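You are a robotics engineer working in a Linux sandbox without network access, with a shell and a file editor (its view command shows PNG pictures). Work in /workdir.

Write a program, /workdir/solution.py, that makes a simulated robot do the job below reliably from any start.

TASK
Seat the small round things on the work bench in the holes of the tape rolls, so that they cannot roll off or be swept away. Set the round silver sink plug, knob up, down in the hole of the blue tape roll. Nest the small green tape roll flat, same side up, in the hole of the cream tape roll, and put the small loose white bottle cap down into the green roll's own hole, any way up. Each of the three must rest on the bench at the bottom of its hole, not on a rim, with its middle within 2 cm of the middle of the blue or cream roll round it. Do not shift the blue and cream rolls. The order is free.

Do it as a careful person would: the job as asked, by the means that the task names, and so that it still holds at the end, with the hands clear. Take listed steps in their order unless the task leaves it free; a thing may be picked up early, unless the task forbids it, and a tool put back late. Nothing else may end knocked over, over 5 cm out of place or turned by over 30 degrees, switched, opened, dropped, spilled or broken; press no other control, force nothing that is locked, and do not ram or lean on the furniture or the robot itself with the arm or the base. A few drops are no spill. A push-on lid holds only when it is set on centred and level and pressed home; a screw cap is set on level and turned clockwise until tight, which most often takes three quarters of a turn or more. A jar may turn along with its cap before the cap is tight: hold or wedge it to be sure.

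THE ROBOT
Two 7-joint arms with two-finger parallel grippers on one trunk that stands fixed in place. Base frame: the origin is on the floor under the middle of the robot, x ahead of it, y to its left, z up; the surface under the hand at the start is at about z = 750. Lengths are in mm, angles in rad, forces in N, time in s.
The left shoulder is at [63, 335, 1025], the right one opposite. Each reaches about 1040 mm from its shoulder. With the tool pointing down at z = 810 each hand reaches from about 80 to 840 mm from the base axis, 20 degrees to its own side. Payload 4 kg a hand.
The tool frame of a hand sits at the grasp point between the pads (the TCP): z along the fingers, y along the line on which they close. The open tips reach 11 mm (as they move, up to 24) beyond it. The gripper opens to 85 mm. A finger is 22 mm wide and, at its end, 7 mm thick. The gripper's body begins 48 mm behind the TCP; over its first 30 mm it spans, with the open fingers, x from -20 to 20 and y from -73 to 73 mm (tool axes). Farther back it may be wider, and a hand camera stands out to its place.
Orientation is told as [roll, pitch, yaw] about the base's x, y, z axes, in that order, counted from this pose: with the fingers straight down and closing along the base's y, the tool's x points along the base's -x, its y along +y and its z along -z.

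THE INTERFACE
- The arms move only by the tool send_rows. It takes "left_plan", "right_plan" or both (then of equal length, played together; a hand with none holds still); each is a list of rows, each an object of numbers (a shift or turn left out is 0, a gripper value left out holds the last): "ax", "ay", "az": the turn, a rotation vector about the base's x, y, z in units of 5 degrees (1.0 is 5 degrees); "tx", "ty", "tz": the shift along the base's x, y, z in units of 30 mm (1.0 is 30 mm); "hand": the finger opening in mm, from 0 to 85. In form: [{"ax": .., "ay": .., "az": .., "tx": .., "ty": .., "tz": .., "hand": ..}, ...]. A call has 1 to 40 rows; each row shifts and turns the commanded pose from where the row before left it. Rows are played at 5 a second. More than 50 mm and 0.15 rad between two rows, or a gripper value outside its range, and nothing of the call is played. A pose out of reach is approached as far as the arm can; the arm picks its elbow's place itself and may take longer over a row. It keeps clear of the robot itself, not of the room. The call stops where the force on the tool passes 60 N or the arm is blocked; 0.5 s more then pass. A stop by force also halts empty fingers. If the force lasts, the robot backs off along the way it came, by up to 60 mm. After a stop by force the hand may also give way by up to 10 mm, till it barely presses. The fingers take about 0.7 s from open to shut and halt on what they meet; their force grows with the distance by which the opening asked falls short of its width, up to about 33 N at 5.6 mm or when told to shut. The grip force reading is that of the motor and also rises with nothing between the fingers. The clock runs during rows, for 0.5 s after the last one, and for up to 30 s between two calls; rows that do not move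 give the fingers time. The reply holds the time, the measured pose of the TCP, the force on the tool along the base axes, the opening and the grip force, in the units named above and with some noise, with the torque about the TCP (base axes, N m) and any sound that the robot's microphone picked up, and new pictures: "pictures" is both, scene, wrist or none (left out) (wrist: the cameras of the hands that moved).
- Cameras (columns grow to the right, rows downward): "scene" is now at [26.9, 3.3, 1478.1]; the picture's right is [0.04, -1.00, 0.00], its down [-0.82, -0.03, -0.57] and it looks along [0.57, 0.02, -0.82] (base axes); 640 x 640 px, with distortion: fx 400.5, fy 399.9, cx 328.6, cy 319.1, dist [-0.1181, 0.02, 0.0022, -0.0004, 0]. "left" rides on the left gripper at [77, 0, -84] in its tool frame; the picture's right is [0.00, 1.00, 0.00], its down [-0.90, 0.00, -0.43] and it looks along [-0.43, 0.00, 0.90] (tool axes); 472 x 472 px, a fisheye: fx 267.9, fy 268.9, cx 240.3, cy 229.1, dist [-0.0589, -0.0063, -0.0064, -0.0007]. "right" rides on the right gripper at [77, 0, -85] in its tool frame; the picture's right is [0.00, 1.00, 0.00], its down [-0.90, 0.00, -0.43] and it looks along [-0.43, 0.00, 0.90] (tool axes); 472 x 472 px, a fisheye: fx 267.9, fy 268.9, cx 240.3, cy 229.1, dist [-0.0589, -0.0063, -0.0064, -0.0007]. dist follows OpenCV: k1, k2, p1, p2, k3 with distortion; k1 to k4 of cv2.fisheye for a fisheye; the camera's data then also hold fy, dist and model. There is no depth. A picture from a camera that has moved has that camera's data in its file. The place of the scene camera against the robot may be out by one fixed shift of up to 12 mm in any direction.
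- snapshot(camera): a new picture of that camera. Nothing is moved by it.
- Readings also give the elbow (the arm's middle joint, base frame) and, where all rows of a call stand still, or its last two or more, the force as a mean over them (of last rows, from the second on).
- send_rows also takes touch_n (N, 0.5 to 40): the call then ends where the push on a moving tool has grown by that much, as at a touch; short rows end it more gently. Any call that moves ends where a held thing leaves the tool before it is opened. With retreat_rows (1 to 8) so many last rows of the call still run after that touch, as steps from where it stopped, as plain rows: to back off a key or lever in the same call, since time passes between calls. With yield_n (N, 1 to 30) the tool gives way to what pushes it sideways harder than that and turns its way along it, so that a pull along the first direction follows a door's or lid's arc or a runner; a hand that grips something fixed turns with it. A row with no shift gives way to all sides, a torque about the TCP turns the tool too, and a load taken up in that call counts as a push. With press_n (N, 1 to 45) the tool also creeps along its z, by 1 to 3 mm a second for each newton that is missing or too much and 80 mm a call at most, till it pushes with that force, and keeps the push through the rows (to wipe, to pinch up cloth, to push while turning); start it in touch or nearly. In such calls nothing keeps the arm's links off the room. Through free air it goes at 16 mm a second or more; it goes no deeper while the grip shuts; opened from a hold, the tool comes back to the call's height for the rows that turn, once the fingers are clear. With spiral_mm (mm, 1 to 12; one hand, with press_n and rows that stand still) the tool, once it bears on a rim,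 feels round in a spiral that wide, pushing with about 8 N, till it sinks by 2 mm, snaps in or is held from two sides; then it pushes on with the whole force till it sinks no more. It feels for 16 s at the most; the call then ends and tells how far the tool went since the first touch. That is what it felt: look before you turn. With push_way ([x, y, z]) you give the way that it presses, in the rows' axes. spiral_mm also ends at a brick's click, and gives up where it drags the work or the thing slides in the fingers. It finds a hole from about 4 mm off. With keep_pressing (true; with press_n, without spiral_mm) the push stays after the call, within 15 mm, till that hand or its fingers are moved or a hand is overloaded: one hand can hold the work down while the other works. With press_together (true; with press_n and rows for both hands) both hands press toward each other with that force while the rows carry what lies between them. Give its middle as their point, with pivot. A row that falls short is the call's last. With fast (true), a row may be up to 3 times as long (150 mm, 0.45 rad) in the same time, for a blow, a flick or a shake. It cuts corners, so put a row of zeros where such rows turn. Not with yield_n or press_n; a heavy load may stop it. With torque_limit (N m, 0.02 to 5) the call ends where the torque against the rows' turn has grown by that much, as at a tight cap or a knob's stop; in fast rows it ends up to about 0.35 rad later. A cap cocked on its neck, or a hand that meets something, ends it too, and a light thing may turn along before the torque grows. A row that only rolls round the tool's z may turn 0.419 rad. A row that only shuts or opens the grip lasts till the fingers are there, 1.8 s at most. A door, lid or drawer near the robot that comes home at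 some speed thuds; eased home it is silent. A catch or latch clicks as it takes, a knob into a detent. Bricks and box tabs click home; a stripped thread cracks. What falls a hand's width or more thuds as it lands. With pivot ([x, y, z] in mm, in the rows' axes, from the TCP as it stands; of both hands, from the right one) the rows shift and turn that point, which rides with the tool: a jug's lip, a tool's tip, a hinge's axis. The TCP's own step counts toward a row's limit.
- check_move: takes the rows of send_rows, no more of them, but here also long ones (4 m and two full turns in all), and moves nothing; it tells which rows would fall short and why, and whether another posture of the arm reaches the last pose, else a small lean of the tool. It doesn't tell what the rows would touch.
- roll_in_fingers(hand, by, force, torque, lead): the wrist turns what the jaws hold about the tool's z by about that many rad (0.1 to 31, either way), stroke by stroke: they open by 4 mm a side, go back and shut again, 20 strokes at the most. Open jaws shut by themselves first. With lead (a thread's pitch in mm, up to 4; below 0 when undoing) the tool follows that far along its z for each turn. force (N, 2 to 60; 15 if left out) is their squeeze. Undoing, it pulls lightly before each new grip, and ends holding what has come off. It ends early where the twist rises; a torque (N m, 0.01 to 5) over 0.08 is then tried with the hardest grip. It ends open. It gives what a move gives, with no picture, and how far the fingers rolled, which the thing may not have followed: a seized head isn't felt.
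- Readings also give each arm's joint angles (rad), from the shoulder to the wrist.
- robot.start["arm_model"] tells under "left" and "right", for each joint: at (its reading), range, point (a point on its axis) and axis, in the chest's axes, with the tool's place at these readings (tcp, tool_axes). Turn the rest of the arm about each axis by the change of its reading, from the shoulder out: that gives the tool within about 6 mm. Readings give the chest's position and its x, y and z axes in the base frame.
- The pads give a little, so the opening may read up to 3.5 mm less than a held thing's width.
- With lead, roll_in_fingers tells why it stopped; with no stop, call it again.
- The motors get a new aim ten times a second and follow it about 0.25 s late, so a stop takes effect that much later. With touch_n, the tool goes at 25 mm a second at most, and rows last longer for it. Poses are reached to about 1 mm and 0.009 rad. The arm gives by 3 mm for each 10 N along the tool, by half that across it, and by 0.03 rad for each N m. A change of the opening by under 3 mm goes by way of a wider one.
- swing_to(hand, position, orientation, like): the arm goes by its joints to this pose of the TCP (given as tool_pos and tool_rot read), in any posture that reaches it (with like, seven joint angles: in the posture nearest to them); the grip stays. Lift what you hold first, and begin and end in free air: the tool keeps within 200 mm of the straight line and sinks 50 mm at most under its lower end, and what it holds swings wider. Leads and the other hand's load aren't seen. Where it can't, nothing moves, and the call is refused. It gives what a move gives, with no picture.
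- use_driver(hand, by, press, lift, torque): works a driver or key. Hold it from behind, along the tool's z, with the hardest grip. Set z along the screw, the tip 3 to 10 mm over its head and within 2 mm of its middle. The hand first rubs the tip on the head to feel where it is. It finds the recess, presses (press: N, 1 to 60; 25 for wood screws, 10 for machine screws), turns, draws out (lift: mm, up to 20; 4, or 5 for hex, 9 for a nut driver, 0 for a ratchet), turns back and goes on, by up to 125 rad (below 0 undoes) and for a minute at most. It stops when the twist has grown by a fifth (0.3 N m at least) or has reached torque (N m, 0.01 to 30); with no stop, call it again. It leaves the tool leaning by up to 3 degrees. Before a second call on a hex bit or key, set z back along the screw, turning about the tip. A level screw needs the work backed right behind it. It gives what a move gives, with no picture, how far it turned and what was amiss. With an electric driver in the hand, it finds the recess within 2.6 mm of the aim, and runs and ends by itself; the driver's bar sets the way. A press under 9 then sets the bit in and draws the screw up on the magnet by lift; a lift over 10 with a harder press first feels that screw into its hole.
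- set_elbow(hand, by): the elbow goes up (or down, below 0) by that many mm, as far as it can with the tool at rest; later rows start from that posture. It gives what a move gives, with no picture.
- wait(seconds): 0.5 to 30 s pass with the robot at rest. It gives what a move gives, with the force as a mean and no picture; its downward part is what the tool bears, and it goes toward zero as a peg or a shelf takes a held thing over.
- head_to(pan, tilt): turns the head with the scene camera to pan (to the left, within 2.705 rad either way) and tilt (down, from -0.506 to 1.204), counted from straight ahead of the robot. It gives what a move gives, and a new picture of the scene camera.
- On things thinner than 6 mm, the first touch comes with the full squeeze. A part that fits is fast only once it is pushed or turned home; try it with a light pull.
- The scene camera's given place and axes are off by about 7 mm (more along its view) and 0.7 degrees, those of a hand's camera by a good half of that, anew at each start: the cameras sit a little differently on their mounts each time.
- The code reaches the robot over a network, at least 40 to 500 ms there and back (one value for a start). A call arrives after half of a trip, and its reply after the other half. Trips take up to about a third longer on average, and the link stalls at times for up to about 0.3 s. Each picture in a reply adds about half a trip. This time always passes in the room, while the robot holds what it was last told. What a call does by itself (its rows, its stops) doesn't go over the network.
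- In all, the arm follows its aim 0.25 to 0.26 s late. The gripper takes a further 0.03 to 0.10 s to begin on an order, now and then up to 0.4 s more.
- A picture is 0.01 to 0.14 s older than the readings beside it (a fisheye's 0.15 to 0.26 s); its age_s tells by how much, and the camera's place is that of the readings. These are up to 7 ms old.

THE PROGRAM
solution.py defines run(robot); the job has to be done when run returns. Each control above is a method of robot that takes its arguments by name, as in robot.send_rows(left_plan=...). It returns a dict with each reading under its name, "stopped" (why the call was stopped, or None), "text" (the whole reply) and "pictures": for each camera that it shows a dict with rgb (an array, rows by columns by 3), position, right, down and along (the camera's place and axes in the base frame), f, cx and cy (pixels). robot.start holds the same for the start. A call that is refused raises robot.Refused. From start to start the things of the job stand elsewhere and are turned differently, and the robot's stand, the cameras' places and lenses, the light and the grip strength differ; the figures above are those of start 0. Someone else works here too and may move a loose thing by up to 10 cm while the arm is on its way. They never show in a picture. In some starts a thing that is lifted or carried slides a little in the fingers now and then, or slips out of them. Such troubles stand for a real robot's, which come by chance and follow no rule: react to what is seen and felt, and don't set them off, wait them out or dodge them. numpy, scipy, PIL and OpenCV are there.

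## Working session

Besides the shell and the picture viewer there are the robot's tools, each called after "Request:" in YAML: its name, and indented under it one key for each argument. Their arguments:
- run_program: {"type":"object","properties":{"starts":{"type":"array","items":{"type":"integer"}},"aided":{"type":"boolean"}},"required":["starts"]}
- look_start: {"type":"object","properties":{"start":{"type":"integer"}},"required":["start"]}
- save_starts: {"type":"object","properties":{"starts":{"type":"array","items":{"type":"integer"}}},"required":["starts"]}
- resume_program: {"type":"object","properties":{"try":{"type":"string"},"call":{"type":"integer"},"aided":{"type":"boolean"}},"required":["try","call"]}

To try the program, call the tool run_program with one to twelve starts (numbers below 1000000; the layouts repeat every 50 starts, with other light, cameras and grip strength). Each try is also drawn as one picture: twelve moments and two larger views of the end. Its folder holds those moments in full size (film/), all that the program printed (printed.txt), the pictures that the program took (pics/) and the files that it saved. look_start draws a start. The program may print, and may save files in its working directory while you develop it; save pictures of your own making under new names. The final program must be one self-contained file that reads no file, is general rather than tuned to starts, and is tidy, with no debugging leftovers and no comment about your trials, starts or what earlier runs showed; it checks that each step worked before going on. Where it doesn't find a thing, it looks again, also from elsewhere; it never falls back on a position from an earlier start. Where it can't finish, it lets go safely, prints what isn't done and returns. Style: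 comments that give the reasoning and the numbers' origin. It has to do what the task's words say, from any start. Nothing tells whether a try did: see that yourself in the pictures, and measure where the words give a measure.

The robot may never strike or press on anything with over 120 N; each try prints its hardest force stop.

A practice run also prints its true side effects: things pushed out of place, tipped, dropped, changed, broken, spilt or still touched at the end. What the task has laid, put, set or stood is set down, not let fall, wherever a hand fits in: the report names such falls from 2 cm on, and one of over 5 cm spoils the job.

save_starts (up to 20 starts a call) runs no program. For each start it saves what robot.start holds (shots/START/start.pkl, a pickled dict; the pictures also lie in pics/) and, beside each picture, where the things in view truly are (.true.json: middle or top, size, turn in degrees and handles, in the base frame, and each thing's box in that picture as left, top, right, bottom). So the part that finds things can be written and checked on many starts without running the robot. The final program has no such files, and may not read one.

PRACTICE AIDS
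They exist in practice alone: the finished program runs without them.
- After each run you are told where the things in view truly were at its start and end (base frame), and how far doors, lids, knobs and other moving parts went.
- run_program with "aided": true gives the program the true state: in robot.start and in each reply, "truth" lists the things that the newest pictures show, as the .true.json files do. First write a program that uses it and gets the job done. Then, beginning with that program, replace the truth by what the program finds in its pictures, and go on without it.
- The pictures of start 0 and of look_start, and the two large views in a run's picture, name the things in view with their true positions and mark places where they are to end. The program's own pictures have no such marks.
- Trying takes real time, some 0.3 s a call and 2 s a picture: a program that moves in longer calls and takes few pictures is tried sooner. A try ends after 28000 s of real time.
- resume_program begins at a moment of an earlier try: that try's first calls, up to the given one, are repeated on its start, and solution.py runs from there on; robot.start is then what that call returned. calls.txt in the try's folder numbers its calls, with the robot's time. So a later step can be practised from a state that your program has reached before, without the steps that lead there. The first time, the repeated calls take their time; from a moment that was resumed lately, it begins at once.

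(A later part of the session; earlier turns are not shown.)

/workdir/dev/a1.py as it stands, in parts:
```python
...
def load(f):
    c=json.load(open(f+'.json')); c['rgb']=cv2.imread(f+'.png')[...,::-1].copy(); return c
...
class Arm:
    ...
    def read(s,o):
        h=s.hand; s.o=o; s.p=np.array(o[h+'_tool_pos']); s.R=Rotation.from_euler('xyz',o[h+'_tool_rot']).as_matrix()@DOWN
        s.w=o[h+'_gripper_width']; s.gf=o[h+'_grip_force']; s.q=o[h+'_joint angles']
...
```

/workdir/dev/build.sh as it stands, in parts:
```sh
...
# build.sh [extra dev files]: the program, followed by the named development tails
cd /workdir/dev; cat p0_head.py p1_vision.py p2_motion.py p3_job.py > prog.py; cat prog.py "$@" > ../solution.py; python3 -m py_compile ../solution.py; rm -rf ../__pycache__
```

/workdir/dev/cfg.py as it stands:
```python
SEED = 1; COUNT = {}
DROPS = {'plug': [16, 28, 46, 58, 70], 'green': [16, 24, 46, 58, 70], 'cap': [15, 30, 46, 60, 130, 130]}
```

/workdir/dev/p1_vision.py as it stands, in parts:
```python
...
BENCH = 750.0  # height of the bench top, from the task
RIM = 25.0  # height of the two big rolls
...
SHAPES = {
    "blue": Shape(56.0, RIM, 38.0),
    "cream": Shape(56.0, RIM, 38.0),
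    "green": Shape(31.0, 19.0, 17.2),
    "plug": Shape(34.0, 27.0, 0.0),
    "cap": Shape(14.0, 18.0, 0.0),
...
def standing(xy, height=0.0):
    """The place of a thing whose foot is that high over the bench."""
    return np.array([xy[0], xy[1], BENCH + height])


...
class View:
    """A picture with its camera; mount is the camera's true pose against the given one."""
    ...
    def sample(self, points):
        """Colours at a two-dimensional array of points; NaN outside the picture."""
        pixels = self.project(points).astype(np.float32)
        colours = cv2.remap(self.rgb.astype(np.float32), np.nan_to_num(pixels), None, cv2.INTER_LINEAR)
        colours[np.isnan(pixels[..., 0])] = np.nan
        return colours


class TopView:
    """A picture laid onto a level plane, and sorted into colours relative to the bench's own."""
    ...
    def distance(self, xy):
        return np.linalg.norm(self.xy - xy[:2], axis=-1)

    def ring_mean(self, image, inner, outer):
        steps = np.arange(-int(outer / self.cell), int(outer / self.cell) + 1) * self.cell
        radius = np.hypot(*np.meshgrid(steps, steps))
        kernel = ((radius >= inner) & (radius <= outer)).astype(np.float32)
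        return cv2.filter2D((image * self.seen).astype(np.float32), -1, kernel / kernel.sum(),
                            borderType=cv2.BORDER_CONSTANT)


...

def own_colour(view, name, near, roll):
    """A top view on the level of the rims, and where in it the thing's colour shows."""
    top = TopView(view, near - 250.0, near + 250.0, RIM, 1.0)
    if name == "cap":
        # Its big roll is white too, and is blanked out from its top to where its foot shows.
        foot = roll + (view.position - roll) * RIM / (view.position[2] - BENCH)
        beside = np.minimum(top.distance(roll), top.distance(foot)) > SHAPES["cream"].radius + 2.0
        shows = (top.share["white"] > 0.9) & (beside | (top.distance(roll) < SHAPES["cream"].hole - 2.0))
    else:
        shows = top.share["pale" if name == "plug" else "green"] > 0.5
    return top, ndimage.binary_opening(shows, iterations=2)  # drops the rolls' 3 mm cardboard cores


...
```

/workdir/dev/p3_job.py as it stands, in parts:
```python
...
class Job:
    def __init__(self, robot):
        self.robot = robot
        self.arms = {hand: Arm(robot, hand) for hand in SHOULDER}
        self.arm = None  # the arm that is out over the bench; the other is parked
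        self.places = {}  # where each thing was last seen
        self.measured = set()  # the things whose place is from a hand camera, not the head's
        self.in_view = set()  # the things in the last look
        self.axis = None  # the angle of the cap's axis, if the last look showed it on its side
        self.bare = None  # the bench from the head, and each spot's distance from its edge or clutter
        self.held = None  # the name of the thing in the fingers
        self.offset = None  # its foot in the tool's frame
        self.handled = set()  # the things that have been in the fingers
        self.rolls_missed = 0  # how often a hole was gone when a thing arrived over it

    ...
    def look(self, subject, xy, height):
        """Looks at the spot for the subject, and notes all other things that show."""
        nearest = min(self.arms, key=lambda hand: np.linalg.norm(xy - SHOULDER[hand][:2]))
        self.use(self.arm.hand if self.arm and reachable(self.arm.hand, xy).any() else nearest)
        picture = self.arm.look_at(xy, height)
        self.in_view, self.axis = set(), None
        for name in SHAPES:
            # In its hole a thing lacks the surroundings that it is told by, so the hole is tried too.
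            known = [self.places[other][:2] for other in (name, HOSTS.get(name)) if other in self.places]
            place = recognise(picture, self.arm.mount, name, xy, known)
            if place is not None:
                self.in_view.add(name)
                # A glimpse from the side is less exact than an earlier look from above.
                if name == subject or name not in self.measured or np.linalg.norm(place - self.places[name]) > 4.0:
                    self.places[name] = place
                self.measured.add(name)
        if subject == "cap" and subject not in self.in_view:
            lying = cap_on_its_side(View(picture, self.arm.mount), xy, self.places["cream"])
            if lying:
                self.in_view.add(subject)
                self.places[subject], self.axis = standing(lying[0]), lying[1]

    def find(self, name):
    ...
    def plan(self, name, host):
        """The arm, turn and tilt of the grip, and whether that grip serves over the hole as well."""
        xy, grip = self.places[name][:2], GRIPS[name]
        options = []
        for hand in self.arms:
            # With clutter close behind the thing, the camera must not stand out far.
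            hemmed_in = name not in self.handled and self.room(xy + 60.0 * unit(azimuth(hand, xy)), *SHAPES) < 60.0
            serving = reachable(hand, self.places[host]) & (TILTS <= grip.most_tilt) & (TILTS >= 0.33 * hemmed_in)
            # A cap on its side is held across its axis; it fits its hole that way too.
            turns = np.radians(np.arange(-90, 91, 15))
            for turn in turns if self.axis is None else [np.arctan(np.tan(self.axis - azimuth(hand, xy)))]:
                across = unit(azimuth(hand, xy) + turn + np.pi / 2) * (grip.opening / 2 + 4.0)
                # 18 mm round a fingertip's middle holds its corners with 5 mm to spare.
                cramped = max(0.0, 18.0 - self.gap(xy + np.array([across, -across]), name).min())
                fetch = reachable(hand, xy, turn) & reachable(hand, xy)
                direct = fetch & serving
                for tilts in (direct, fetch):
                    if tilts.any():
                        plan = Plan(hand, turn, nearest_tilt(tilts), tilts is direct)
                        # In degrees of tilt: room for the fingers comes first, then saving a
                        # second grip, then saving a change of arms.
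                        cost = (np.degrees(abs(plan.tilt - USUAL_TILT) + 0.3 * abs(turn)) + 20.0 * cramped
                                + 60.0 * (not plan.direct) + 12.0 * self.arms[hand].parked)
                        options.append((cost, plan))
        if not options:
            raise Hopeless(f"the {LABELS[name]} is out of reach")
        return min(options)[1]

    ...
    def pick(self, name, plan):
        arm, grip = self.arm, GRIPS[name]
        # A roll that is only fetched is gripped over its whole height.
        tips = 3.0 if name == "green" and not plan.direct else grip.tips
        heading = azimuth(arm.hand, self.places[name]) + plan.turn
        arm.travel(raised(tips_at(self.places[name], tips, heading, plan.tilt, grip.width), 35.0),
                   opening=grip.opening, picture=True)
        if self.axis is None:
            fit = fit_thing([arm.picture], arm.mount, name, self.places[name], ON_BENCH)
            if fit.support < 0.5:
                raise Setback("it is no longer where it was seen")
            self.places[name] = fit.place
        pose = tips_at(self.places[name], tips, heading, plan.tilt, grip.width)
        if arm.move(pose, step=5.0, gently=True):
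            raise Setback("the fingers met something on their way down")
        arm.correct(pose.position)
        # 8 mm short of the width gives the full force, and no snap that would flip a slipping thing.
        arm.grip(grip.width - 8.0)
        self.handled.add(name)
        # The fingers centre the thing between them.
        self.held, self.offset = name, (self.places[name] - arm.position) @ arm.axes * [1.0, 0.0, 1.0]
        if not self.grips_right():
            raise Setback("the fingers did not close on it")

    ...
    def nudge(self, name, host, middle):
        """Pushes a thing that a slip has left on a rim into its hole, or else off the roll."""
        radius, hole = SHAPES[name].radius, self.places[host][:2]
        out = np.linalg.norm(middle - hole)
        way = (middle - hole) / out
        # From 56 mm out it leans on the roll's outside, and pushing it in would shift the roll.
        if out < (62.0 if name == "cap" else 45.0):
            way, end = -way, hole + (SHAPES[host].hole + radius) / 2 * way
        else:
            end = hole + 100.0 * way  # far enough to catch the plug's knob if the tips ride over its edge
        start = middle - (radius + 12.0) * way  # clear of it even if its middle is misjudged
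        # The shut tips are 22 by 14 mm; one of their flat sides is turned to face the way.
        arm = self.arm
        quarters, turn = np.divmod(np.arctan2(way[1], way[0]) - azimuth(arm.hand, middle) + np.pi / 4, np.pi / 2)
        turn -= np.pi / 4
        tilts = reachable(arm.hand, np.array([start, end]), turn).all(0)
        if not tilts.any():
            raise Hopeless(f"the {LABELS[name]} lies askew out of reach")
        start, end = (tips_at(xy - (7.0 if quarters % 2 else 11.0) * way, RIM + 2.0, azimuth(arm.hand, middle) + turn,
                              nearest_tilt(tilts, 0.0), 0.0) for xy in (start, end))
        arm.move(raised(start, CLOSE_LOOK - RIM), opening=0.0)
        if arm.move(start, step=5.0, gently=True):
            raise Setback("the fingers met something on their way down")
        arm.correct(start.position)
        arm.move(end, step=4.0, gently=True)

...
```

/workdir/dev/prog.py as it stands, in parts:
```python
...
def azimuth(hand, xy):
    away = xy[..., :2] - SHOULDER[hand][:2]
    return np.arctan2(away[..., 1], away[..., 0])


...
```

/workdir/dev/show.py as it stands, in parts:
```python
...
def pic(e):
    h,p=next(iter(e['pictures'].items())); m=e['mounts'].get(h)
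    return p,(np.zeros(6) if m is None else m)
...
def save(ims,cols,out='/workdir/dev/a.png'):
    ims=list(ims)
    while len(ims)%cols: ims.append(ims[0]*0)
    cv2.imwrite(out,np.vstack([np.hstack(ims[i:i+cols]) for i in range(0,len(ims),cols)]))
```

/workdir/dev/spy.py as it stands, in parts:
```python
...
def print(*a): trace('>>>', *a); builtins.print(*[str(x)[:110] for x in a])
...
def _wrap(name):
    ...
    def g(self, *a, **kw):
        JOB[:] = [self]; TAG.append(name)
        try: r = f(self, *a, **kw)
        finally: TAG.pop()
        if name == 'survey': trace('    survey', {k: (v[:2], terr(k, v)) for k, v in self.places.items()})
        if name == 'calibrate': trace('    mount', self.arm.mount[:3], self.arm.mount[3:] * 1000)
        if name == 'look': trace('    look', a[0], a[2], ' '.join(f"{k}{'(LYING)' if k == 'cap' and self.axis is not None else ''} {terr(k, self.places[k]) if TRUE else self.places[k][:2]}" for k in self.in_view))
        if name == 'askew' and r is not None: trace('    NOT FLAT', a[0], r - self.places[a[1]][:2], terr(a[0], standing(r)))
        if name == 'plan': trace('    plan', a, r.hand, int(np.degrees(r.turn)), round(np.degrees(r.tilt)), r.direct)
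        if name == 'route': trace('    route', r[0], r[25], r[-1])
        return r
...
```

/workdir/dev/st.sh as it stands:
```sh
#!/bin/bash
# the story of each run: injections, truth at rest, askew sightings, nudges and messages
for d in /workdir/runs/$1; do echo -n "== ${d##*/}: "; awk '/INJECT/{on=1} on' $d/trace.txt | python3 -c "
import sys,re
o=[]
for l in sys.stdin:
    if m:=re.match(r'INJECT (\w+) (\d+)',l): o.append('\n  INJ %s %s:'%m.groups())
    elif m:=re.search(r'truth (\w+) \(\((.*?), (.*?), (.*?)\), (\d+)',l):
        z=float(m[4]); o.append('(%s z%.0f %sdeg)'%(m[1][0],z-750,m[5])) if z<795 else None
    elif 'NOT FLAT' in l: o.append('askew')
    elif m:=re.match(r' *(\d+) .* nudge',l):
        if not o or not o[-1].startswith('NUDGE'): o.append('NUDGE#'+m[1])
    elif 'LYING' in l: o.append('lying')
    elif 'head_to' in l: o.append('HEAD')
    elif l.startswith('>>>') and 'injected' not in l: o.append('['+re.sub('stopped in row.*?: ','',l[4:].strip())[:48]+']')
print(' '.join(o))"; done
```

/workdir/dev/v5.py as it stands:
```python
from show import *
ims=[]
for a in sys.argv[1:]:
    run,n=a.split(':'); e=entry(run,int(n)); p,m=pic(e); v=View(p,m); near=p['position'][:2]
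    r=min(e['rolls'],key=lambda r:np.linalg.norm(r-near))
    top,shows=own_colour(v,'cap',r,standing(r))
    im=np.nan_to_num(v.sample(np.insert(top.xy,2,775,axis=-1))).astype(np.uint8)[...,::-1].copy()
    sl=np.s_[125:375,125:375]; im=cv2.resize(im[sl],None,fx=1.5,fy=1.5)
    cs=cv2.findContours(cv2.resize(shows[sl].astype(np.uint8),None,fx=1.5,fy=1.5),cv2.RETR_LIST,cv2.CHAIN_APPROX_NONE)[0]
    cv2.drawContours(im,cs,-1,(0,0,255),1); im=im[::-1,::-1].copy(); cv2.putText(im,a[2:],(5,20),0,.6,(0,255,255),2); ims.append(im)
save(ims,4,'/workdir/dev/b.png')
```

View /workdir/dev/b.png

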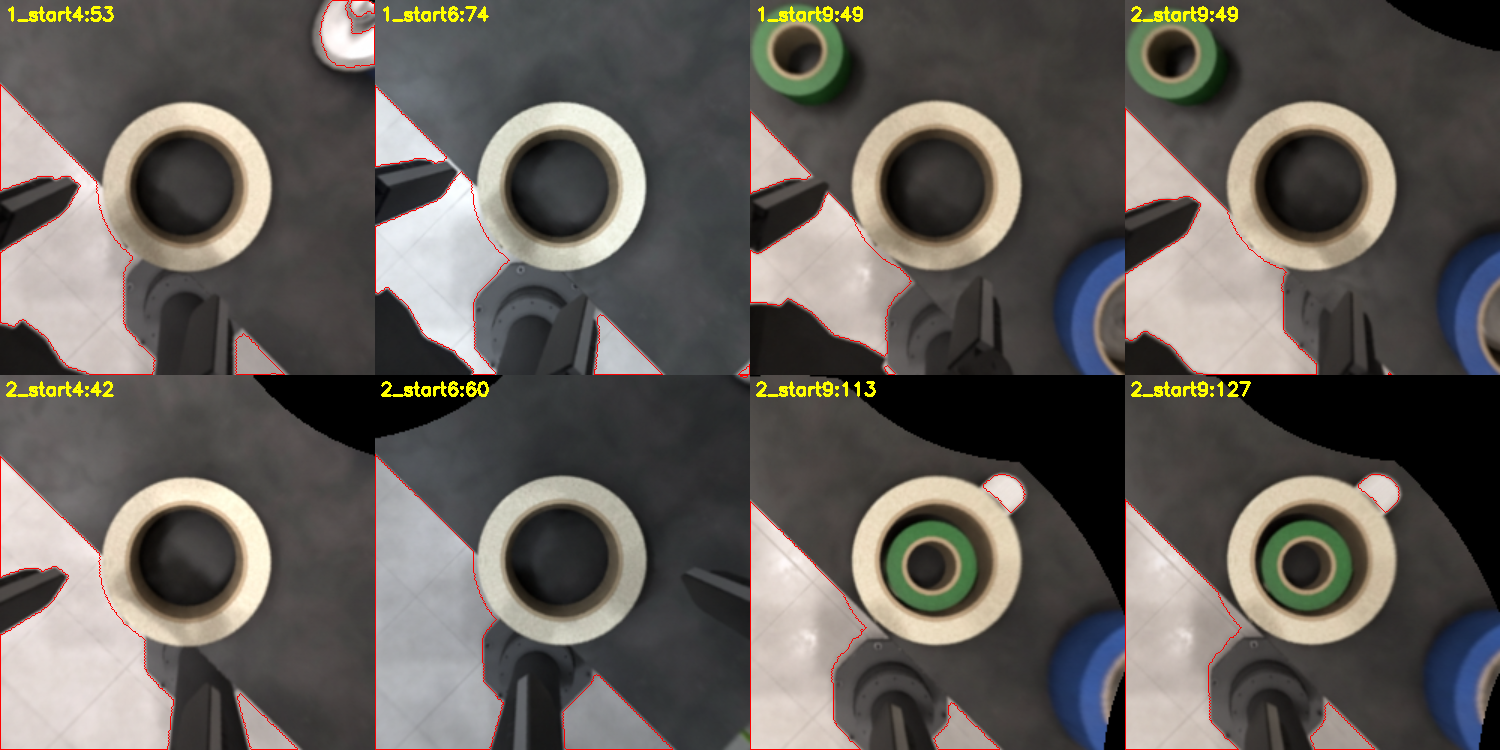

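```bash
cd /workdir/dev && python3 - <<'E'
s=open('p1_vision.py').read()
a=s.index('def own_colour'); 
s=s[:a]+'''def patches_of(view, name, near, roll):
    """A top view on the level of the rims, and in it the numbered patches of the thing's colour."""
    top = TopView(view, near - 250.0, near + 250.0, RIM, 1.0)
    if name == "cap":
        # Its big roll is white too, and is blanked out from its top to where its foot shows.
        foot = roll + (view.position - roll) * RIM / (view.position[2] - BENCH)
        beside = np.minimum(top.distance(roll), top.distance(foot)) > SHAPES["cream"].radius + 2.0
        shows = (top.share["white"] > 0.9) & (beside | (top.distance(roll) < SHAPES["cream"].hole - 2.0))
    else:
        shows = top.share["pale" if name == "plug" else "green"] > 0.5
    patches = ndimage.label(ndimage.binary_opening(shows, iterations=2))[0]  # drops the 3 mm cardboard cores
    if name == "cap":
        # The floor beyond the bench's edge is white as well, but far larger than the cap's 620 mm2.
        patches[np.bincount(patches.ravel())[patches] > 1200] = 0
    return top, patches


def perched(view, name, roll):
    """The middle of a thing that lies on, in or against the big roll right under the camera, or None."""
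    radius = SHAPES[name].radius
    top, patches = patches_of(view, name, roll[:2], roll)
    # Sheen on the bench is as pale as the plug, so that must overlap the roll itself to count.
    cover = top.ring_mean((patches > 0) & (top.distance(roll) < (54.0 if name == "plug" else 66.0)), 0.0, radius)
    if cover.max() < 0.08:
        return None
    middle = top.xy.reshape(-1, 2)[cover.argmax()]
    for _ in range(3):
        middle = top.xy[(patches > 0) & (top.distance(middle) < 1.5 * radius)].mean(0)
    return middle


def cap_on_its_side(view, near, roll):
    """The middle and the axis's angle of a white patch like the cap's 28 by 18 mm side view, or None."""
    top, patches = patches_of(view, "cap", near, roll)
    for label in np.unique(patches[top.distance(near) < 120.0])[1:]:
        points = top.xy[patches == label]
        middle, sides, degrees = cv2.minAreaRect(points.astype(np.float32))
        if 13.0 < min(sides) < 0.87 * max(sides) < 27.0 and len(points) > max(300.0, 0.85 * np.prod(sides)):
            return np.array(middle), np.radians(degrees + 90.0 * (sides[1] < sides[0]))
    return None
'''
open('p1_vision.py','w').write(s)
s=open('v5.py').read().replace("top,shows=own_colour(v,'cap',r,standing(r))","top,shows=patches_of(v,'cap',r,standing(r)); shows=shows>0"); open('v5.py','w').write(s)
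E
./build.sh spy.py inject.py cfg.py; python3 t_askew.py '01[12]_*' | cut -c1-600
```

```text
/011_start1 ('cap', 759.0, 180, 2) - -
011_start13 ('plug', 781.0, 37, 69) 26/67 26/67 14/56 13/73 | ('green', 784.0, 0, 34) 3/37 3/37 2/33 1/33 | ('cap', 764.0, 90, 2) 0/2 1/2 1/2 | lying 11:0.6@90 11:0.5@90 12:0.6@90 9:1.3@90
011_start14 ('plug', 782.0, 41, 9) 15/24 15/24 14/23 15/24 | ('green', 772.0, 27, 83) 5/78 5/78 | ('cap', 778.0, 0, 11) 2/13 2/13 1/12 | ('cap', 766.0, 129, 7) 5/13 5/12 6/12 6/13 6/13
/011_start4 ('plug', 783.0, 45, 67) 9/58 9/58 | ('green', 773.0, 29, 79) 5/74 5/74
/011_start6 ('plug', 788.0, 0, 31) 3/34 2/33 3/34 3/34 3/34 | ('green', 784.0, 0, 47) 6/53 6/53
/011_start9 ('plug', 783.0, 42, 9) 15/24 15/25 15/24 15/24 | ('cap', 778.0, 17, 25) 1/24 1/24 2/24 | false lying (78, 2) (96, 3)
/012_start1 ('plug', 788.0, 0, 28) 4/32 3/32 1/29 1/28 | ('green', 773.0, 29, 77) 5/72 5/73
012_start13 ('plug', 788.0, 0, 29) 1/30 1/30 6/32 6/32 | ('plug', 779.0, 32, 5) 12/17 12/17 | ('green', 784.0, 0, 42) 4/46 4/46 | ('cap', 778.0, 0, 19) 1/20 1/20 2/21 1/20 1/20
012_start14 ('plug', 780.0, 36, 70) 15/55 14/56 | ('green', 774.0, 32, 74) 4/70 4/70
/012_start4 ('plug', 788.0, 0, 28) 2/30 2/30 0/28 1/28 | ('plug', 780.0, 33, 6) 14/20 13/19 13/19 | ('green', 775.0, 33, 71) 4/67 4/67 | ('cap', 784.0, 0, 47) 16/63 16/63 15/62 16/63 15/62
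/012_start6 ('plug', 780.0, 33, 72) 10/62 10/63 | ('plug', 775.0, 22, 90) - | ('green', 775.0, 33, 71) 3/68 3/68 | ('cap', 778.0, 0, 18) 1/19 1/19 1/19 1/19 1/19
/012_start9 ('plug', 784.0, 48, 65) 12/54 12/54 | ('green', 775.0, 33, 72) 5/67 5/67 | ('cap', 764.0, 90, 65) 2/66 1/66 2/67 2/67 2/67 | lying 69:2.4@135 68:1.9@133 2:- 56:2.2@135 8:- | false lying (113, 3) (117, 3) (123, 4) (127, 3) (131, 3)
```

```bash
cd /workdir/dev && cat > v6.py <<'E'
from show import *
L=pickle.load(open('/workdir/runs/012_start9/log.pkl','rb')); ims=[]
for e in L:
    if e['tag']!='look' or 'cap' not in e['true']: continue
    c,t=e['true']['cap']
    if t!=90: continue
    p,m=pic(e); v=View(p,m); near=p['position'][:2]; r=min(e['rolls'],key=lambda r:np.linalg.norm(r-c[:2]))
    if np.linalg.norm(near-c[:2])>90: continue
    top,pa=patches_of(v,'cap',near,standing(r))
    for lab in np.unique(pa[top.distance(near)<120])[1:]:
        pts=top.xy[pa==lab]; print(e['n'],round(p['position'][2]),len(pts),np.round(cv2.minAreaRect(pts.astype(np.float32))[1],1))
    im=np.nan_to_num(v.sample(np.insert(top.xy,2,775,axis=-1))).astype(np.uint8)[...,::-1].copy()
    i,j=(np.array(c[:2])-top.low).astype(int); sl=np.s_[i-45:i+45,j-45:j+45]; im=cv2.resize(im[sl],None,fx=3,fy=3)
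    cs=cv2.findContours(cv2.resize((pa>0)[sl].astype(np.uint8),None,fx=3,fy=3),cv2.RETR_LIST,cv2.CHAIN_APPROX_NONE)[0]
    cv2.drawContours(im,cs,-1,(0,0,255),1); cv2.putText(im,str(e['n']),(5,20),0,.6,(0,255,255),2); ims.append(im)
save(ims,5)
E
python3 v6.py
```

```text
104 931 303 [50.5  6.7]
104 931 452 [26.2 18.4]
105 931 293 [49.5  6.7]
105 931 449 [26.3 18.2]
106 933 141 [25.  6.]
106 933 223 [26.2  8.5]
110 922 408 [25.5 17. ]
111 929 187 [25.5  7.1]
114 931 215 [25.7  8.3]
115 922 411 [26.3 16.8]
118 926 201 [25.7  8. ]
120 921 403 [25.5 16.3]
124 930 200 [25.6  7.7]
125 921 405 [25.5 16.3]
128 929 205 [25.6  8.2]
130 923 412 [25.5 17. ]
132 929 203 [25.5  7.8]
136 930 984 [67.4 24. ]
136 930 299 [50.5  6.7]
136 930 460 [26.2 18.4]
137 931 183 [32.  6.]
137 931 222 [26.2  8.5]
141 932 313 [51.5  6.7]
141 932 449 [25.5 18.4]
145 930 114 [21.   6.1]
145 930 206 [26.2  7.8]
151 924 412 [25.5 17. ]
152 929 212 [25.5  8.5]
155 930 205 [26.2  7.8]
156 924 400 [25.5 16.3]
161 923 409 [25.5 17. ]
162 929 206 [25.6  8.2]
165 929 197 [25.6  7.6]
166 923 403 [25.5 16.3]
169 927 196 [25.6  7.6]
171 920 399 [25.6 16.7]
173 928 195 [25.6  7.6]
177 921 394 [25.5 16.3]
```

View /workdir/dev/a.png

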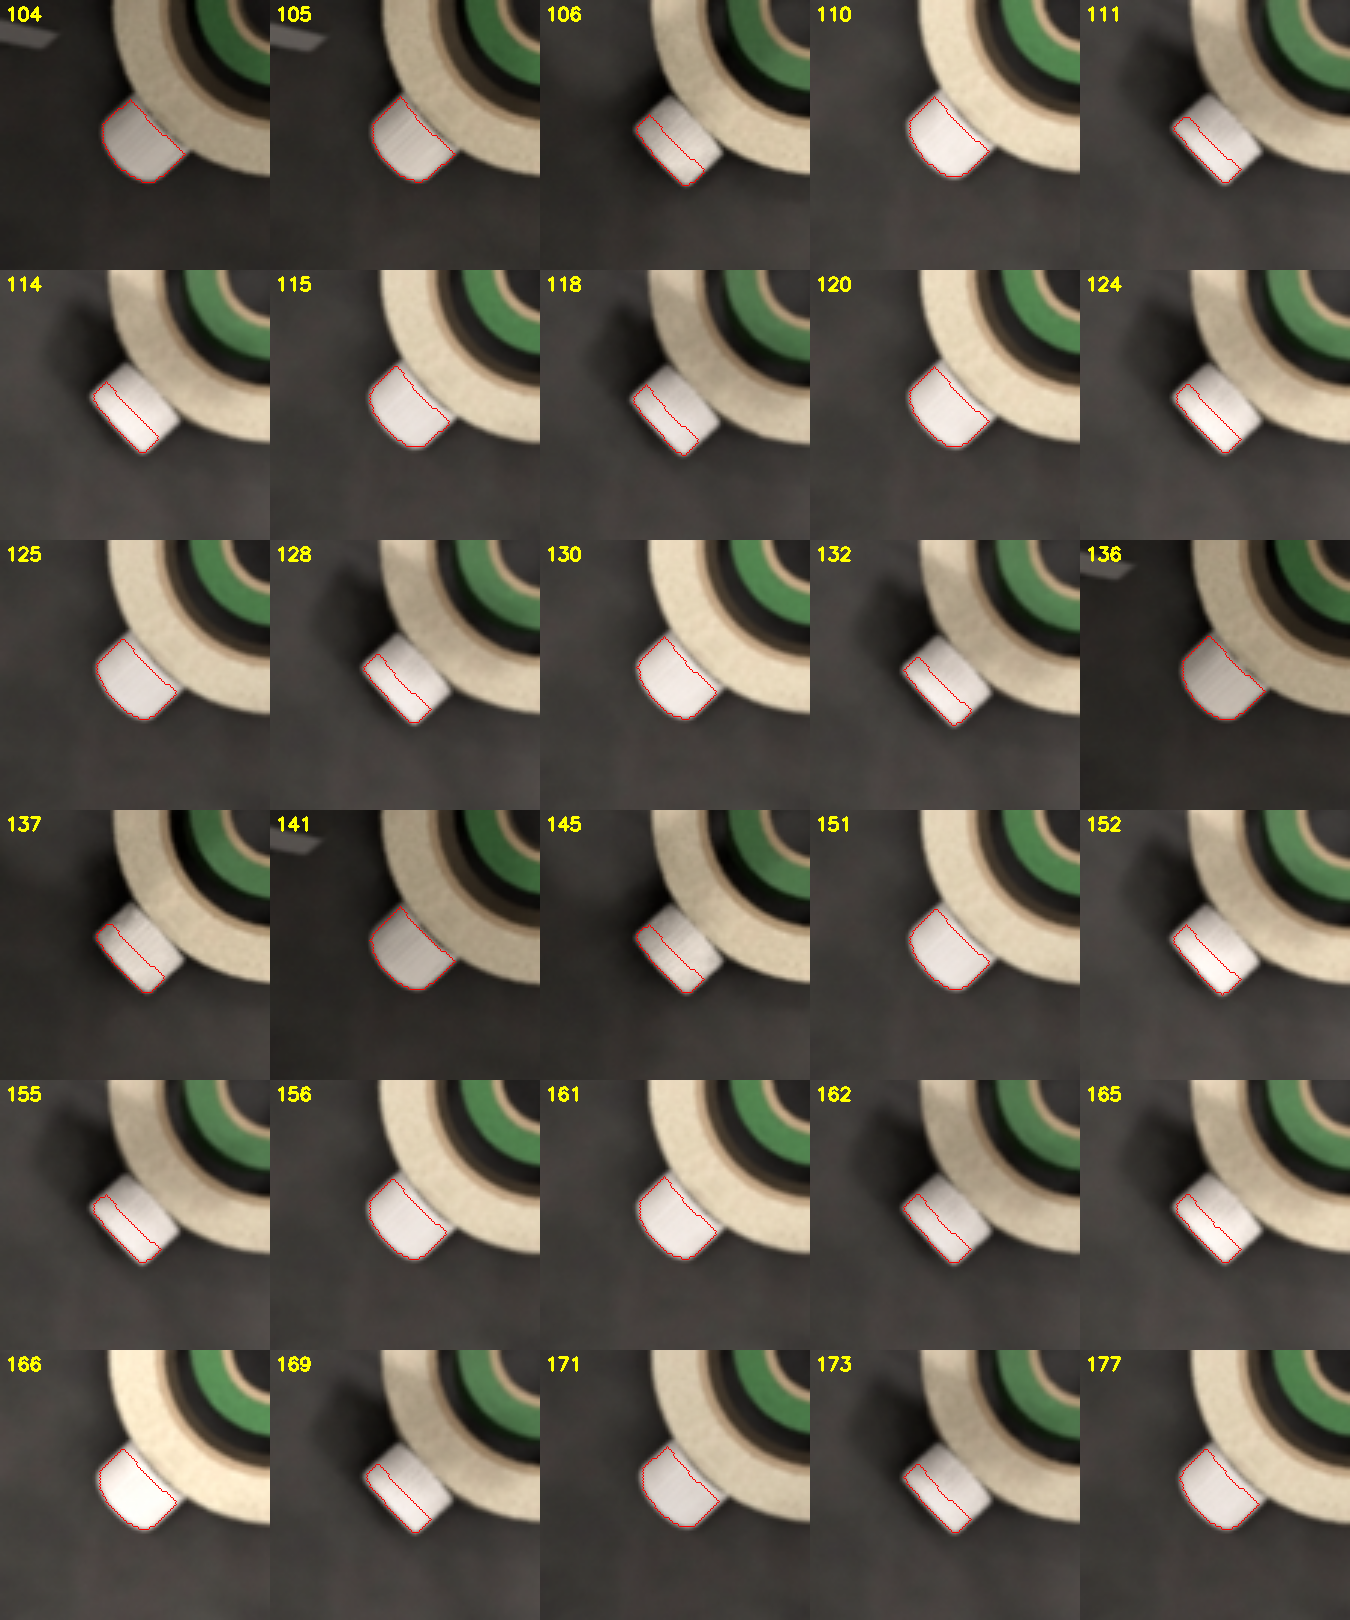

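```bash
cd /workdir/dev && python3 - <<'E'
s=open('p1_vision.py').read()
s=s.replace('''        # Its big roll is white too, and is blanked out from its top to where its foot shows.
        foot = roll + (view.position - roll) * RIM / (view.position[2] - BENCH)
        beside = np.minimum(top.distance(roll), top.distance(foot)) > SHAPES["cream"].radius + 2.0
        shows = (top.share["white"] > 0.9) & (beside | (top.distance(roll) < SHAPES["cream"].hole - 2.0))
''','''        # Its big roll is white too: the rim, 38 to 56 mm out, is blanked with 2 mm to spare.
        shows = (top.share["white"] > 0.9) & (abs(top.distance(roll) - 47.0) > 11.0)
''')
s=s.replace('''    """The middle and the axis's angle of a white patch like the cap's 28 by 18 mm side view, or None."""''','''    """The middle and the axis's angle of a patch outside the roll like the cap's side (28 by 18 mm), or None."""''')
s=s.replace('''np.unique(patches[top.distance(near) < 120.0])[1:]''','''np.unique(patches * (top.distance(near) < 120.0) * (top.distance(roll) > 47.0))[1:]''')
open('p1_vision.py','w').write(s)
s=open('p3_job.py').read()
s=s.replace('''        self.axis = None  # the angle of the cap's axis, if the last look showed it on its side
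''','''        self.lying = {}  # the angle of the axis of a thing that the last look showed on its side
''')
s=s.replace("self.in_view, self.axis = set(), None","self.in_view, self.lying = set(), {}")
s=s.replace('''        if subject == "cap" and subject not in self.in_view:
            lying = cap_on_its_side(View(picture, self.arm.mount), xy, self.places["cream"])
            if lying:
                self.in_view.add(subject)
                self.places[subject], self.axis = standing(lying[0]), lying[1]
''','''        if "cap" in self.handled - self.in_view:  # a slip may have toppled it
            found = cap_on_its_side(View(picture, self.arm.mount), xy, self.places["cream"])
            if found:
                self.in_view.add("cap")
                self.places["cap"], self.lying["cap"] = standing(found[0]), found[1]
''')
s=s.replace('''            # A cap on its side is held across its axis; it fits its hole that way too.
            turns = np.radians(np.arange(-90, 91, 15))
            for turn in turns if self.axis is None else [np.arctan(np.tan(self.axis - azimuth(hand, xy)))]:
''','''            turns = np.radians(np.arange(-90, 91, 15))
            if name in self.lying:  # a cap on its side is held across its axis; it fits its hole that way too
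                turns = [np.arctan(np.tan(self.lying[name] - azimuth(hand, xy)))]
            for turn in turns:
''')
s=s.replace("        if self.axis is None:\n","        if name not in self.lying:\n")
s=s.replace('62.0 if name == "cap" else 45.0','64.5 if name == "cap" else 45.0')
open('p3_job.py','w').write(s)
s=open('spy.py').read().replace("k == 'cap' and self.axis is not None","k in self.lying"); open('spy.py','w').write(s)
E
cat > cfg.py <<'E'
SEED = 3; COUNT = {}
DROPS = {'cap': [15, 22, 30, 46, 130, 130, 130]}
E
./build.sh spy.py inject.py cfg.py; grep -n "self.axis" prog.py; python3 t_askew.py '01[12]_*' | grep -o -E "^.{12}|\('cap.*" | cut -c1-300
```

```text
/011_start1 
('cap', 759.0, 180, 2) - -
011_start13 
('cap', 764.0, 90, 2) 0/2 1/2 1/2 | lying 11:- 11:- 12:- 9:-
011_start14 
('cap', 778.0, 0, 11) 2/13 2/13 1/12 | ('cap', 766.0, 129, 7) 5/13 5/12 6/12 6/13 6/13
/011_start4 
/011_start6 
/011_start9 
('cap', 778.0, 17, 25) 1/24 1/24 2/24
/012_start1 
012_start13 
('cap', 778.0, 0, 19) 1/20 1/20 2/21 1/20 1/20
012_start14 
/012_start4 
('cap', 784.0, 0, 47) 14/61 14/61 15/62 14/61 15/62
/012_start6 
('cap', 778.0, 0, 18) 1/19 1/19 1/19 1/19 1/19
/012_start9 
('cap', 764.0, 90, 65) 2/66 1/66 1/66 1/66 1/66 | lying 69:2.4@135 68:1.9@133 2:1.7@135 56:1.6@135 8:1.0@133 | false lying (113, 3) (117, 3) (122, 4) (123, 4) (127, 3)
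```

Request:
run_program:
  starts: [1,4,6,9,13,14,18,19]
  aided: true

```text
start 1: the program ran to its end; ended at 168 s after 64 calls; force stops 0; side effects: none; picture: runs/013_start1/film.png
truly, at the start (base frame, mm): plug middle [824.0, 317.0, 763.0], turned 129.0 degrees; work bench top [1027.0, 67.0, 750.0], turned -135.0 degrees; insulating tape middle [747.0, 118.0, 759.0], turned 155.0 degrees; yellow oil bottle cap middle [750.0, 14.0, 759.0], turned -135.0 degrees; masking tape middle [431.0, -67.0, 762.0], turned -135.0 degrees; masking tape middle [575.0, -29.0, 762.0], turned -135.0 degrees; grey buffing cloth middle [717.0, -368.0, 759.0]; yellow glue pack middle [805.0, -441.0, 881.0], turned -133.0 degrees; yellow polishing cloth middle [836.0, -223.0, 754.0]; orange applicator sponge middle [863.0, -144.0, 762.0]
truly, at the end (base frame, mm): plug middle [431.0, -68.0, 763.0], turned 84.0 degrees; work bench top [1027.0, 67.0, 750.0], turned -135.0 degrees; insulating tape middle [575.0, -30.0, 759.0], turned 146.0 degrees; yellow oil bottle cap middle [577.0, -30.0, 765.0], turned -68.0 degrees; matt black helmet middle [349.0, -670.0, 764.0], turned -45.0 degrees; white glaze bottle cap middle [816.0, -523.0, 883.0], turned -135.0 degrees; yellow glue pack middle [805.0, -441.0, 881.0], turned -133.0 degrees; yellow oil bottle middle [789.0, -496.0, 821.0], turned -135.0 degrees; grey buffing cloth middle [717.0, -368.0, 759.0]; matt black helmet visor middle [278.0, -740.0, 734.0], turned to -0.0 degrees (shut 0.0, open 75.0); brown compound tub lid middle [839.0, -467.0, 860.0], turned -135.0 degrees
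truly, parts that move: matt black helmet visor turns from 0 (shut) to 75 (open) degrees: -0 at the start, -0 to -0 on the way, -0 at the end; black and yellow helmet visor turns from 0 (shut) to 75 (open) degrees: -0 at the start, -0 to -0 on the way, -0 at the end; grey helmet visor turns from 0 (shut) to 75 (open) degrees: -0 at the start, -0 to -0 on the way, -0 at the end; white helmet visor turns from 0 (shut) to 75 (open) degrees: -0 at the start, -0 to -0 on the way, -0 at the end
inject cap 46
cap: injected slip; looking again
Done: the plug, the green roll and the cap are seen seated.

start 4: the program ran to its end; ended at 337 s after 152 calls; force stops 0; side effects: none; picture: runs/013_start4/film.png
truly, at the start (base frame, mm): plug middle [793.0, 207.0, 763.0], turned -153.0 degrees; work bench top [992.0, 32.0, 750.0], turned -135.0 degrees; insulating tape middle [885.0, 262.0, 759.0], turned 152.0 degrees; yellow oil bottle cap middle [714.0, -21.0, 759.0], turned -135.0 degrees; masking tape middle [573.0, -147.0, 762.0], turned -135.0 degrees; masking tape middle [444.0, 33.0, 762.0], turned -135.0 degrees
truly, at the end (base frame, mm): plug middle [572.0, -147.0, 763.0], turned 163.0 degrees; work bench top [992.0, 32.0, 750.0], turned -135.0 degrees; insulating tape middle [440.0, 27.0, 759.0], turned 123.0 degrees; yellow oil bottle cap middle [439.0, 27.0, 766.0], turned -81.0 degrees; matt black helmet middle [313.0, -705.0, 764.0], turned -45.0 degrees; yellow glue pack middle [770.0, -476.0, 881.0], turned -133.0 degrees; white glaze bottle cap middle [780.0, -558.0, 883.0], turned -135.0 degrees; yellow oil bottle middle [754.0, -531.0, 821.0], turned -135.0 degrees; grey buffing cloth middle [682.0, -404.0, 759.0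]; brown compound tub lid middle [803.0, -502.0, 860.0], turned -135.0 degrees; white glaze bottle middle [781.0, -557.0, 821.0], turned -135.0 degrees; paper towel middle [843.0, -513.0, 865.0]
truly, parts that move: grey helmet visor turns from 0 (shut) to 75 (open) degrees: -0 at the start, -0 to -0 on the way, -0 at the end; white helmet visor turns from 0 (shut) to 75 (open) degrees: -0 at the start, -0 to -0 on the way, -0 at the end
inject cap 46
cap: injected slip; looking again
Not done: the cap into the green roll, because it was not seen to be seated.

start 6: the program ran to its end; ended at 155 s after 65 calls; force stops 0; side effects: none; picture: runs/013_start6/film.png
truly, at the start (base frame, mm): plug middle [842.0, 1.0, 763.0], turned 45.0 degrees; work bench top [1063.0, -39.0, 750.0], turned -135.0 degrees; insulating tape middle [684.0, 142.0, 759.0], turned -22.0 degrees; yellow oil bottle cap middle [785.0, -92.0, 759.0], turned -135.0 degrees; masking tape middle [681.0, -300.0, 762.0], turned -135.0 degrees; masking tape middle [486.0, -66.0, 762.0], turned -135.0 degrees; grey buffing cloth middle [752.0, -474.0, 759.0]; yellow glue pack middle [840.0, -547.0, 881.0], turned -133.0 degrees; yellow polishing cloth middle [871.0, -329.0, 754.0]; yellow oil bottle middle [824.0, -602.0, 821.0], turned -135.0 degrees; brown compound tub lid middle [874.0, -573.0, 860.0], turned -135.0 degrees; orange applicator sponge middle [898.0, -250.0, 762.0]
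truly, at the end (base frame, mm): plug middle [681.0, -301.0, 763.0], turned 25.0 degrees; work bench top [1063.0, -39.0, 750.0], turned -135.0 degrees; insulating tape middle [484.0, -67.0, 759.0], turned -22.0 degrees; yellow oil bottle cap middle [485.0, -64.0, 759.0], turned -82.0 degrees; matt black helmet middle [384.0, -776.0, 764.0], turned -45.0 degrees; yellow glue pack middle [840.0, -547.0, 881.0], turned -133.0 degrees; grey buffing cloth middle [752.0, -474.0, 759.0]; masking tape middle [681.0, -300.0, 762.0], turned -135.0 degrees
truly, parts that move: white helmet visor turns from 0 (shut) to 75 (open) degrees: -0 at the start, -0 to -0 on the way, -0 at the end; grey helmet visor turns from 0 (shut) to 75 (open) degrees: -0 at the start, -0 to -0 on the way, -0 at the end
inject cap 22
cap: injected slip; looking again
Done: the plug, the green roll and the cap are seen seated.

start 9: the program ran to its end; ended at 132 s after 58 calls; force stops 0; side effects: none; picture: runs/013_start9/film.png
truly, at the start (base frame, mm): plug middle [734.0, 149.0, 763.0], turned 98.0 degrees; work bench top [992.0, 32.0, 750.0], turned -135.0 degrees; insulating tape middle [600.0, 172.0, 759.0], turned 8.0 degrees; yellow oil bottle cap middle [714.0, -21.0, 759.0], turned -135.0 degrees; masking tape middle [417.0, -76.0, 762.0], turned -135.0 degrees; masking tape middle [508.0, 74.0, 762.0], turned -135.0 degrees; orange applicator sponge middle [827.0, -179.0, 762.0]; yellow polishing cloth middle [801.0, -259.0, 754.0]; grey buffing cloth middle [682.0, -404.0, 759.0]; paper cup middle [875.0, -135.0, 778.0], turned -135.0 degrees; yellow glue pack middle [770.0, -476.0, 881.0], turned -133.0 degrees
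truly, at the end (base frame, mm): plug middle [416.0, -75.0, 763.0], turned 62.0 degrees; work bench top [992.0, 32.0, 750.0], turned -135.0 degrees; insulating tape middle [507.0, 70.0, 759.0], turned -8.0 degrees; yellow oil bottle cap middle [508.0, 70.0, 766.0], turned -100.0 degrees; matt black helmet middle [313.0, -705.0, 764.0], turned -45.0 degrees; yellow glue pack middle [770.0, -476.0, 881.0], turned -133.0 degrees; white glaze bottle cap middle [780.0, -558.0, 883.0], turned -135.0 degrees; yellow oil bottle middle [754.0, -531.0, 821.0], turned -135.0 degrees; grey buffing cloth middle [682.0, -404.0, 759.0]; brown compound tub lid middle [803.0, -502.0, 860.0], turned -135.0 degrees; white glaze bottle middle [781.0, -557.0, 821.0], turned -135.0 degrees; paper towel middle [843.0, -513.0, 865.0]
truly, parts that move: grey helmet visor turns from 0 (shut) to 75 (open) degrees: -0 at the start, -0 to -0 on the way, -0 at the end; black and yellow helmet visor turns from 0 (shut) to 75 (open) degrees: -0 at the start, -0 to -0 on the way, -0 at the end; white helmet visor turns from 0 (shut) to 75 (open) degrees: -0 at the start, -0 to -0 on the way, -0 at the end
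inject cap 22
cap: injected slip; looking again
Done: the plug, the green roll and the cap are seen seated.

start 13: the program ran to its end; ended at 330 s after 137 calls; force stops 0; side effects: none; picture: runs/013_start13/film.png
truly, at the start (base frame, mm): plug middle [866.0, -39.0, 763.0], turned -93.0 degrees; work bench top [1063.0, -39.0, 750.0], turned -135.0 degrees; insulating tape middle [836.0, 206.0, 759.0], turned -66.0 degrees; yellow oil bottle cap middle [785.0, -92.0, 759.0], turned -135.0 degrees; masking tape middle [551.0, -117.0, 762.0], turned -135.0 degrees; masking tape middle [771.0, 70.0, 762.0], turned -135.0 degrees; grey buffing cloth middle [752.0, -474.0, 759.0]
truly, at the end (base frame, mm): plug middle [552.0, -117.0, 763.0], turned -85.0 degrees; work bench top [1063.0, -39.0, 750.0], turned -135.0 degrees; insulating tape middle [776.0, 75.0, 759.0], turned -74.0 degrees; yellow oil bottle cap middle [776.0, 79.0, 759.0], turned 141.0 degrees; matt black helmet middle [384.0, -776.0, 764.0], turned -45.0 degrees; yellow glue pack middle [840.0, -547.0, 881.0], turned -133.0 degrees; grey buffing cloth middle [752.0, -474.0, 759.0]
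truly, parts that move: white helmet visor turns from 0 (shut) to 75 (open) degrees: -0 at the start, -0 to -0 on the way, -0 at the end; grey helmet visor turns from 0 (shut) to 75 (open) degrees: -0 at the start, -0 to -0 on the way, -0 at the end
plug: stopped in row 18 (right hand): the held thing left the tool; the commanded pose is now the measured one
inject cap 46
cap: injected slip; looking again
cap: the roll has moved; looking again
cap: the fingers met something on their way down; looking again
cap: the fingers met something on their way down; looking again
cap: the fingers met something on their way down; looking again
cap: it is not at rest; looking again
cap: the fingers met something on their way down; looking again
Done: the plug, the green roll and the cap are seen seated.

start 14: the program ran to its end; ended at 162 s after 71 calls; force stops 0; side effects: none; picture: runs/013_start14/film.png
truly, at the start (base frame, mm): plug middle [779.0, -40.0, 763.0], turned 108.0 degrees; work bench top [1027.0, -74.0, 750.0], turned -135.0 degrees; insulating tape middle [837.0, 205.0, 759.0], turned 12.0 degrees; yellow oil bottle cap middle [750.0, -127.0, 759.0], turned -135.0 degrees; masking tape middle [533.0, -155.0, 762.0], turned -135.0 degrees; masking tape middle [623.0, 14.0, 762.0], turned -135.0 degrees; grey buffing cloth middle [717.0, -510.0, 759.0]
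truly, at the end (base frame, mm): plug middle [533.0, -155.0, 763.0], turned 90.0 degrees; work bench top [1027.0, -74.0, 750.0], turned -135.0 degrees; insulating tape middle [622.0, 13.0, 759.0], turned -11.0 degrees; yellow oil bottle cap middle [619.0, 11.0, 759.0], turned 174.0 degrees; yellow glue pack middle [805.0, -582.0, 881.0], turned -133.0 degrees; grey buffing cloth middle [717.0, -510.0, 759.0]; matt black helmet middle [349.0, -811.0, 764.0], turned -45.0 degrees; white glaze bottle cap middle [816.0, -664.0, 883.0], turned -135.0 degrees; yellow oil bottle middle [789.0, -637.0, 821.0], turned -135.0 degrees
truly, parts that move: white helmet visor turns from 0 (shut) to 75 (open) degrees: -0 at the start, -0 to -0 on the way, -0 at the end; grey helmet visor turns from 0 (shut) to 75 (open) degrees: -0 at the start, -0 to -0 on the way, -0 at the end
inject cap 130
cap: the arm fell short of its aim; looking again
Done: the plug, the green roll and the cap are seen seated.

start 18: the program ran to its end; ended at 206 s after 78 calls; force stops 0; side effects: none; picture: runs/013_start18/film.png
truly, at the start (base frame, mm): plug middle [964.0, 77.0, 763.0], turned -79.0 degrees; work bench top [1027.0, -3.0, 750.0], turned -135.0 degrees; insulating tape middle [752.0, 291.0, 759.0], turned -30.0 degrees; yellow oil bottle cap middle [750.0, -56.0, 759.0], turned -135.0 degrees; masking tape middle [518.0, -112.0, 762.0], turned -135.0 degrees; masking tape middle [726.0, -192.0, 762.0], turned -135.0 degrees; grey buffing cloth middle [717.0, -439.0, 759.0]; yellow glue pack middle [805.0, -511.0, 881.0], turned -133.0 degrees
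truly, at the end (base frame, mm): plug middle [726.0, -192.0, 763.0], turned -102.0 degrees; work bench top [1027.0, -3.0, 750.0], turned -135.0 degrees; insulating tape middle [515.0, -119.0, 759.0], turned -76.0 degrees; yellow oil bottle cap middle [514.0, -122.0, 759.0], turned -18.0 degrees; matt black helmet middle [349.0, -740.0, 764.0], turned -45.0 degrees; yellow glue pack middle [805.0, -511.0, 881.0], turned -133.0 degrees; white glaze bottle cap middle [816.0, -594.0, 883.0], turned -135.0 degrees; grey buffing cloth middle [717.0, -439.0, 759.0]; yellow oil bottle middle [789.0, -566.0, 821.0], turned -135.0 degrees; brown compound tub lid middle [839.0, -538.0, 860.0], turned -135.0 degrees
truly, parts that move: white helmet visor turns from 0 (shut) to 75 (open) degrees: -0 at the start, -0 to -0 on the way, -0 at the end; grey helmet visor turns from 0 (shut) to 75 (open) degrees: -0 at the start, -0 to -0 on the way, -0 at the end; black and yellow helmet visor turns from 0 (shut) to 75 (open) degrees: -0 at the start, -0 to -0 on the way, -0 at the end
plug: it has slid in the fingers; looking again
inject cap 46
cap: injected slip; looking again
Done: the plug, the green roll and the cap are seen seated.

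start 19: the program ran to its end; ended at 189 s after 80 calls; force stops 0; side effects: yellow oil bottle cap was let fall 2 cm into its place; picture: runs/013_start19/film.png
truly, at the start (base frame, mm): plug middle [843.0, -72.0, 763.0], turned 165.0 degrees; work bench top [1027.0, -3.0, 750.0], turned -135.0 degrees; insulating tape middle [938.0, 251.0, 759.0], turned 12.0 degrees; yellow oil bottle cap middle [750.0, -56.0, 759.0], turned -135.0 degrees; masking tape middle [613.0, -252.0, 762.0], turned -135.0 degrees; masking tape middle [634.0, 72.0, 762.0], turned -135.0 degrees; grey buffing cloth middle [717.0, -439.0, 759.0]; orange applicator sponge middle [863.0, -215.0, 762.0]; yellow polishing cloth middle [836.0, -294.0, 754.0]
truly, at the end (base frame, mm): plug middle [613.0, -252.0, 763.0], turned 155.0 degrees; work bench top [1027.0, -3.0, 750.0], turned -135.0 degrees; insulating tape middle [630.0, 69.0, 759.0], turned -19.0 degrees; yellow oil bottle cap middle [630.0, 68.0, 759.0], turned 164.0 degrees; matt black helmet middle [349.0, -740.0, 764.0], turned -45.0 degrees; yellow glue pack middle [805.0, -511.0, 881.0], turned -133.0 degrees; white glaze bottle cap middle [816.0, -594.0, 883.0], turned -135.0 degrees; grey buffing cloth middle [717.0, -439.0, 759.0]; yellow oil bottle middle [789.0, -566.0, 821.0], turned -135.0 degrees; masking tape middle [613.0, -252.0, 762.0], turned -135.0 degrees; brown compound tub lid middle [839.0, -538.0, 860.0], turned -135.0 degrees
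truly, parts that move: white helmet visor turns from 0 (shut) to 75 (open) degrees: -0 at the start, -0 to -0 on the way, -0 at the end; black and yellow helmet visor turns from 0 (shut) to 75 (open) degrees: -0 at the start, -0 to -0 on the way, -0 at the end; grey helmet visor turns from 0 (shut) to 75 (open) degrees: -0 at the start, -0 to -0 on the way, -0 at the end
inject cap 22
cap: injected slip; looking again
Done: the plug, the green roll and the cap are seen seated.
```

```bash
cd /workdir/dev && ./st.sh '013_*' | cut -c1-900
```

```text
== 013_start1: 
  INJ cap 46: (c z34 0deg) askew askew NUDGE#55 (g z9 0deg) (c z15 101deg) askew [Done: the plug, the green roll and the cap are s]
== 013_start13: 
  INJ cap 46: (c z14 90deg) lying lying (g z9 0deg) (c z29 90deg) [cap: the roll has moved; looking again] (g z9 0deg) (c z14 90deg) lying lying [cap: the fingers met something on their way down] (g z9 0deg) lying lying [cap: the fingers met something on their way down] (g z9 0deg) lying [cap: the fingers met something on their way down] (g z9 0deg) askew [cap: it is not at rest; looking again] lying [cap: the fingers met something on their way down] (g z9 0deg) askew askew NUDGE#105 (c z14 90deg) askew askew NUDGE#113 (c z9 180deg) (c z23 179deg) (c z9 180deg) [Done: the plug, the green roll and the cap are s]
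== 013_start14: 
  INJ cap 130: [cap: the arm fell short of its aim; looking agai] (c z9 0deg) (c z22 0deg) (c z9 0deg) [Done: the plug, the green roll and the cap are s]
== 013_start18: 
  INJ cap 46: (c z33 25deg) askew askew NUDGE#69 (c z9 180deg) [Done: the plug, the green roll and the cap are s]
== 013_start19: 
  INJ cap 22: (c z28 0deg) askew askew NUDGE#71 (g z9 0deg) (c z9 180deg) [Done: the plug, the green roll and the cap are s]
== 013_start4: 
  INJ cap 46: (c z34 0deg) askew askew NUDGE#55 (g z9 0deg) (c z16 131deg) askew askew NUDGE#63 askew askew NUDGE#70 askew askew NUDGE#78 askew askew NUDGE#85 askew askew NUDGE#93 askew askew NUDGE#99 askew askew NUDGE#106 askew askew NUDGE#114 askew askew NUDGE#121 askew askew NUDGE#129 askew askew NUDGE#137 askew askew NUDGE#145 [Not done: the cap into the green roll, because i]
== 013_start6: 
  INJ cap 22: (c z28 0deg) askew askew NUDGE#57 (g z9 0deg) (c z9 180deg) [Done: the plug, the green roll and the cap are s]
== 013_start9: 
  INJ cap 22: (c z16 41deg) askew [Done: the plug, the green roll and the cap are s]
```

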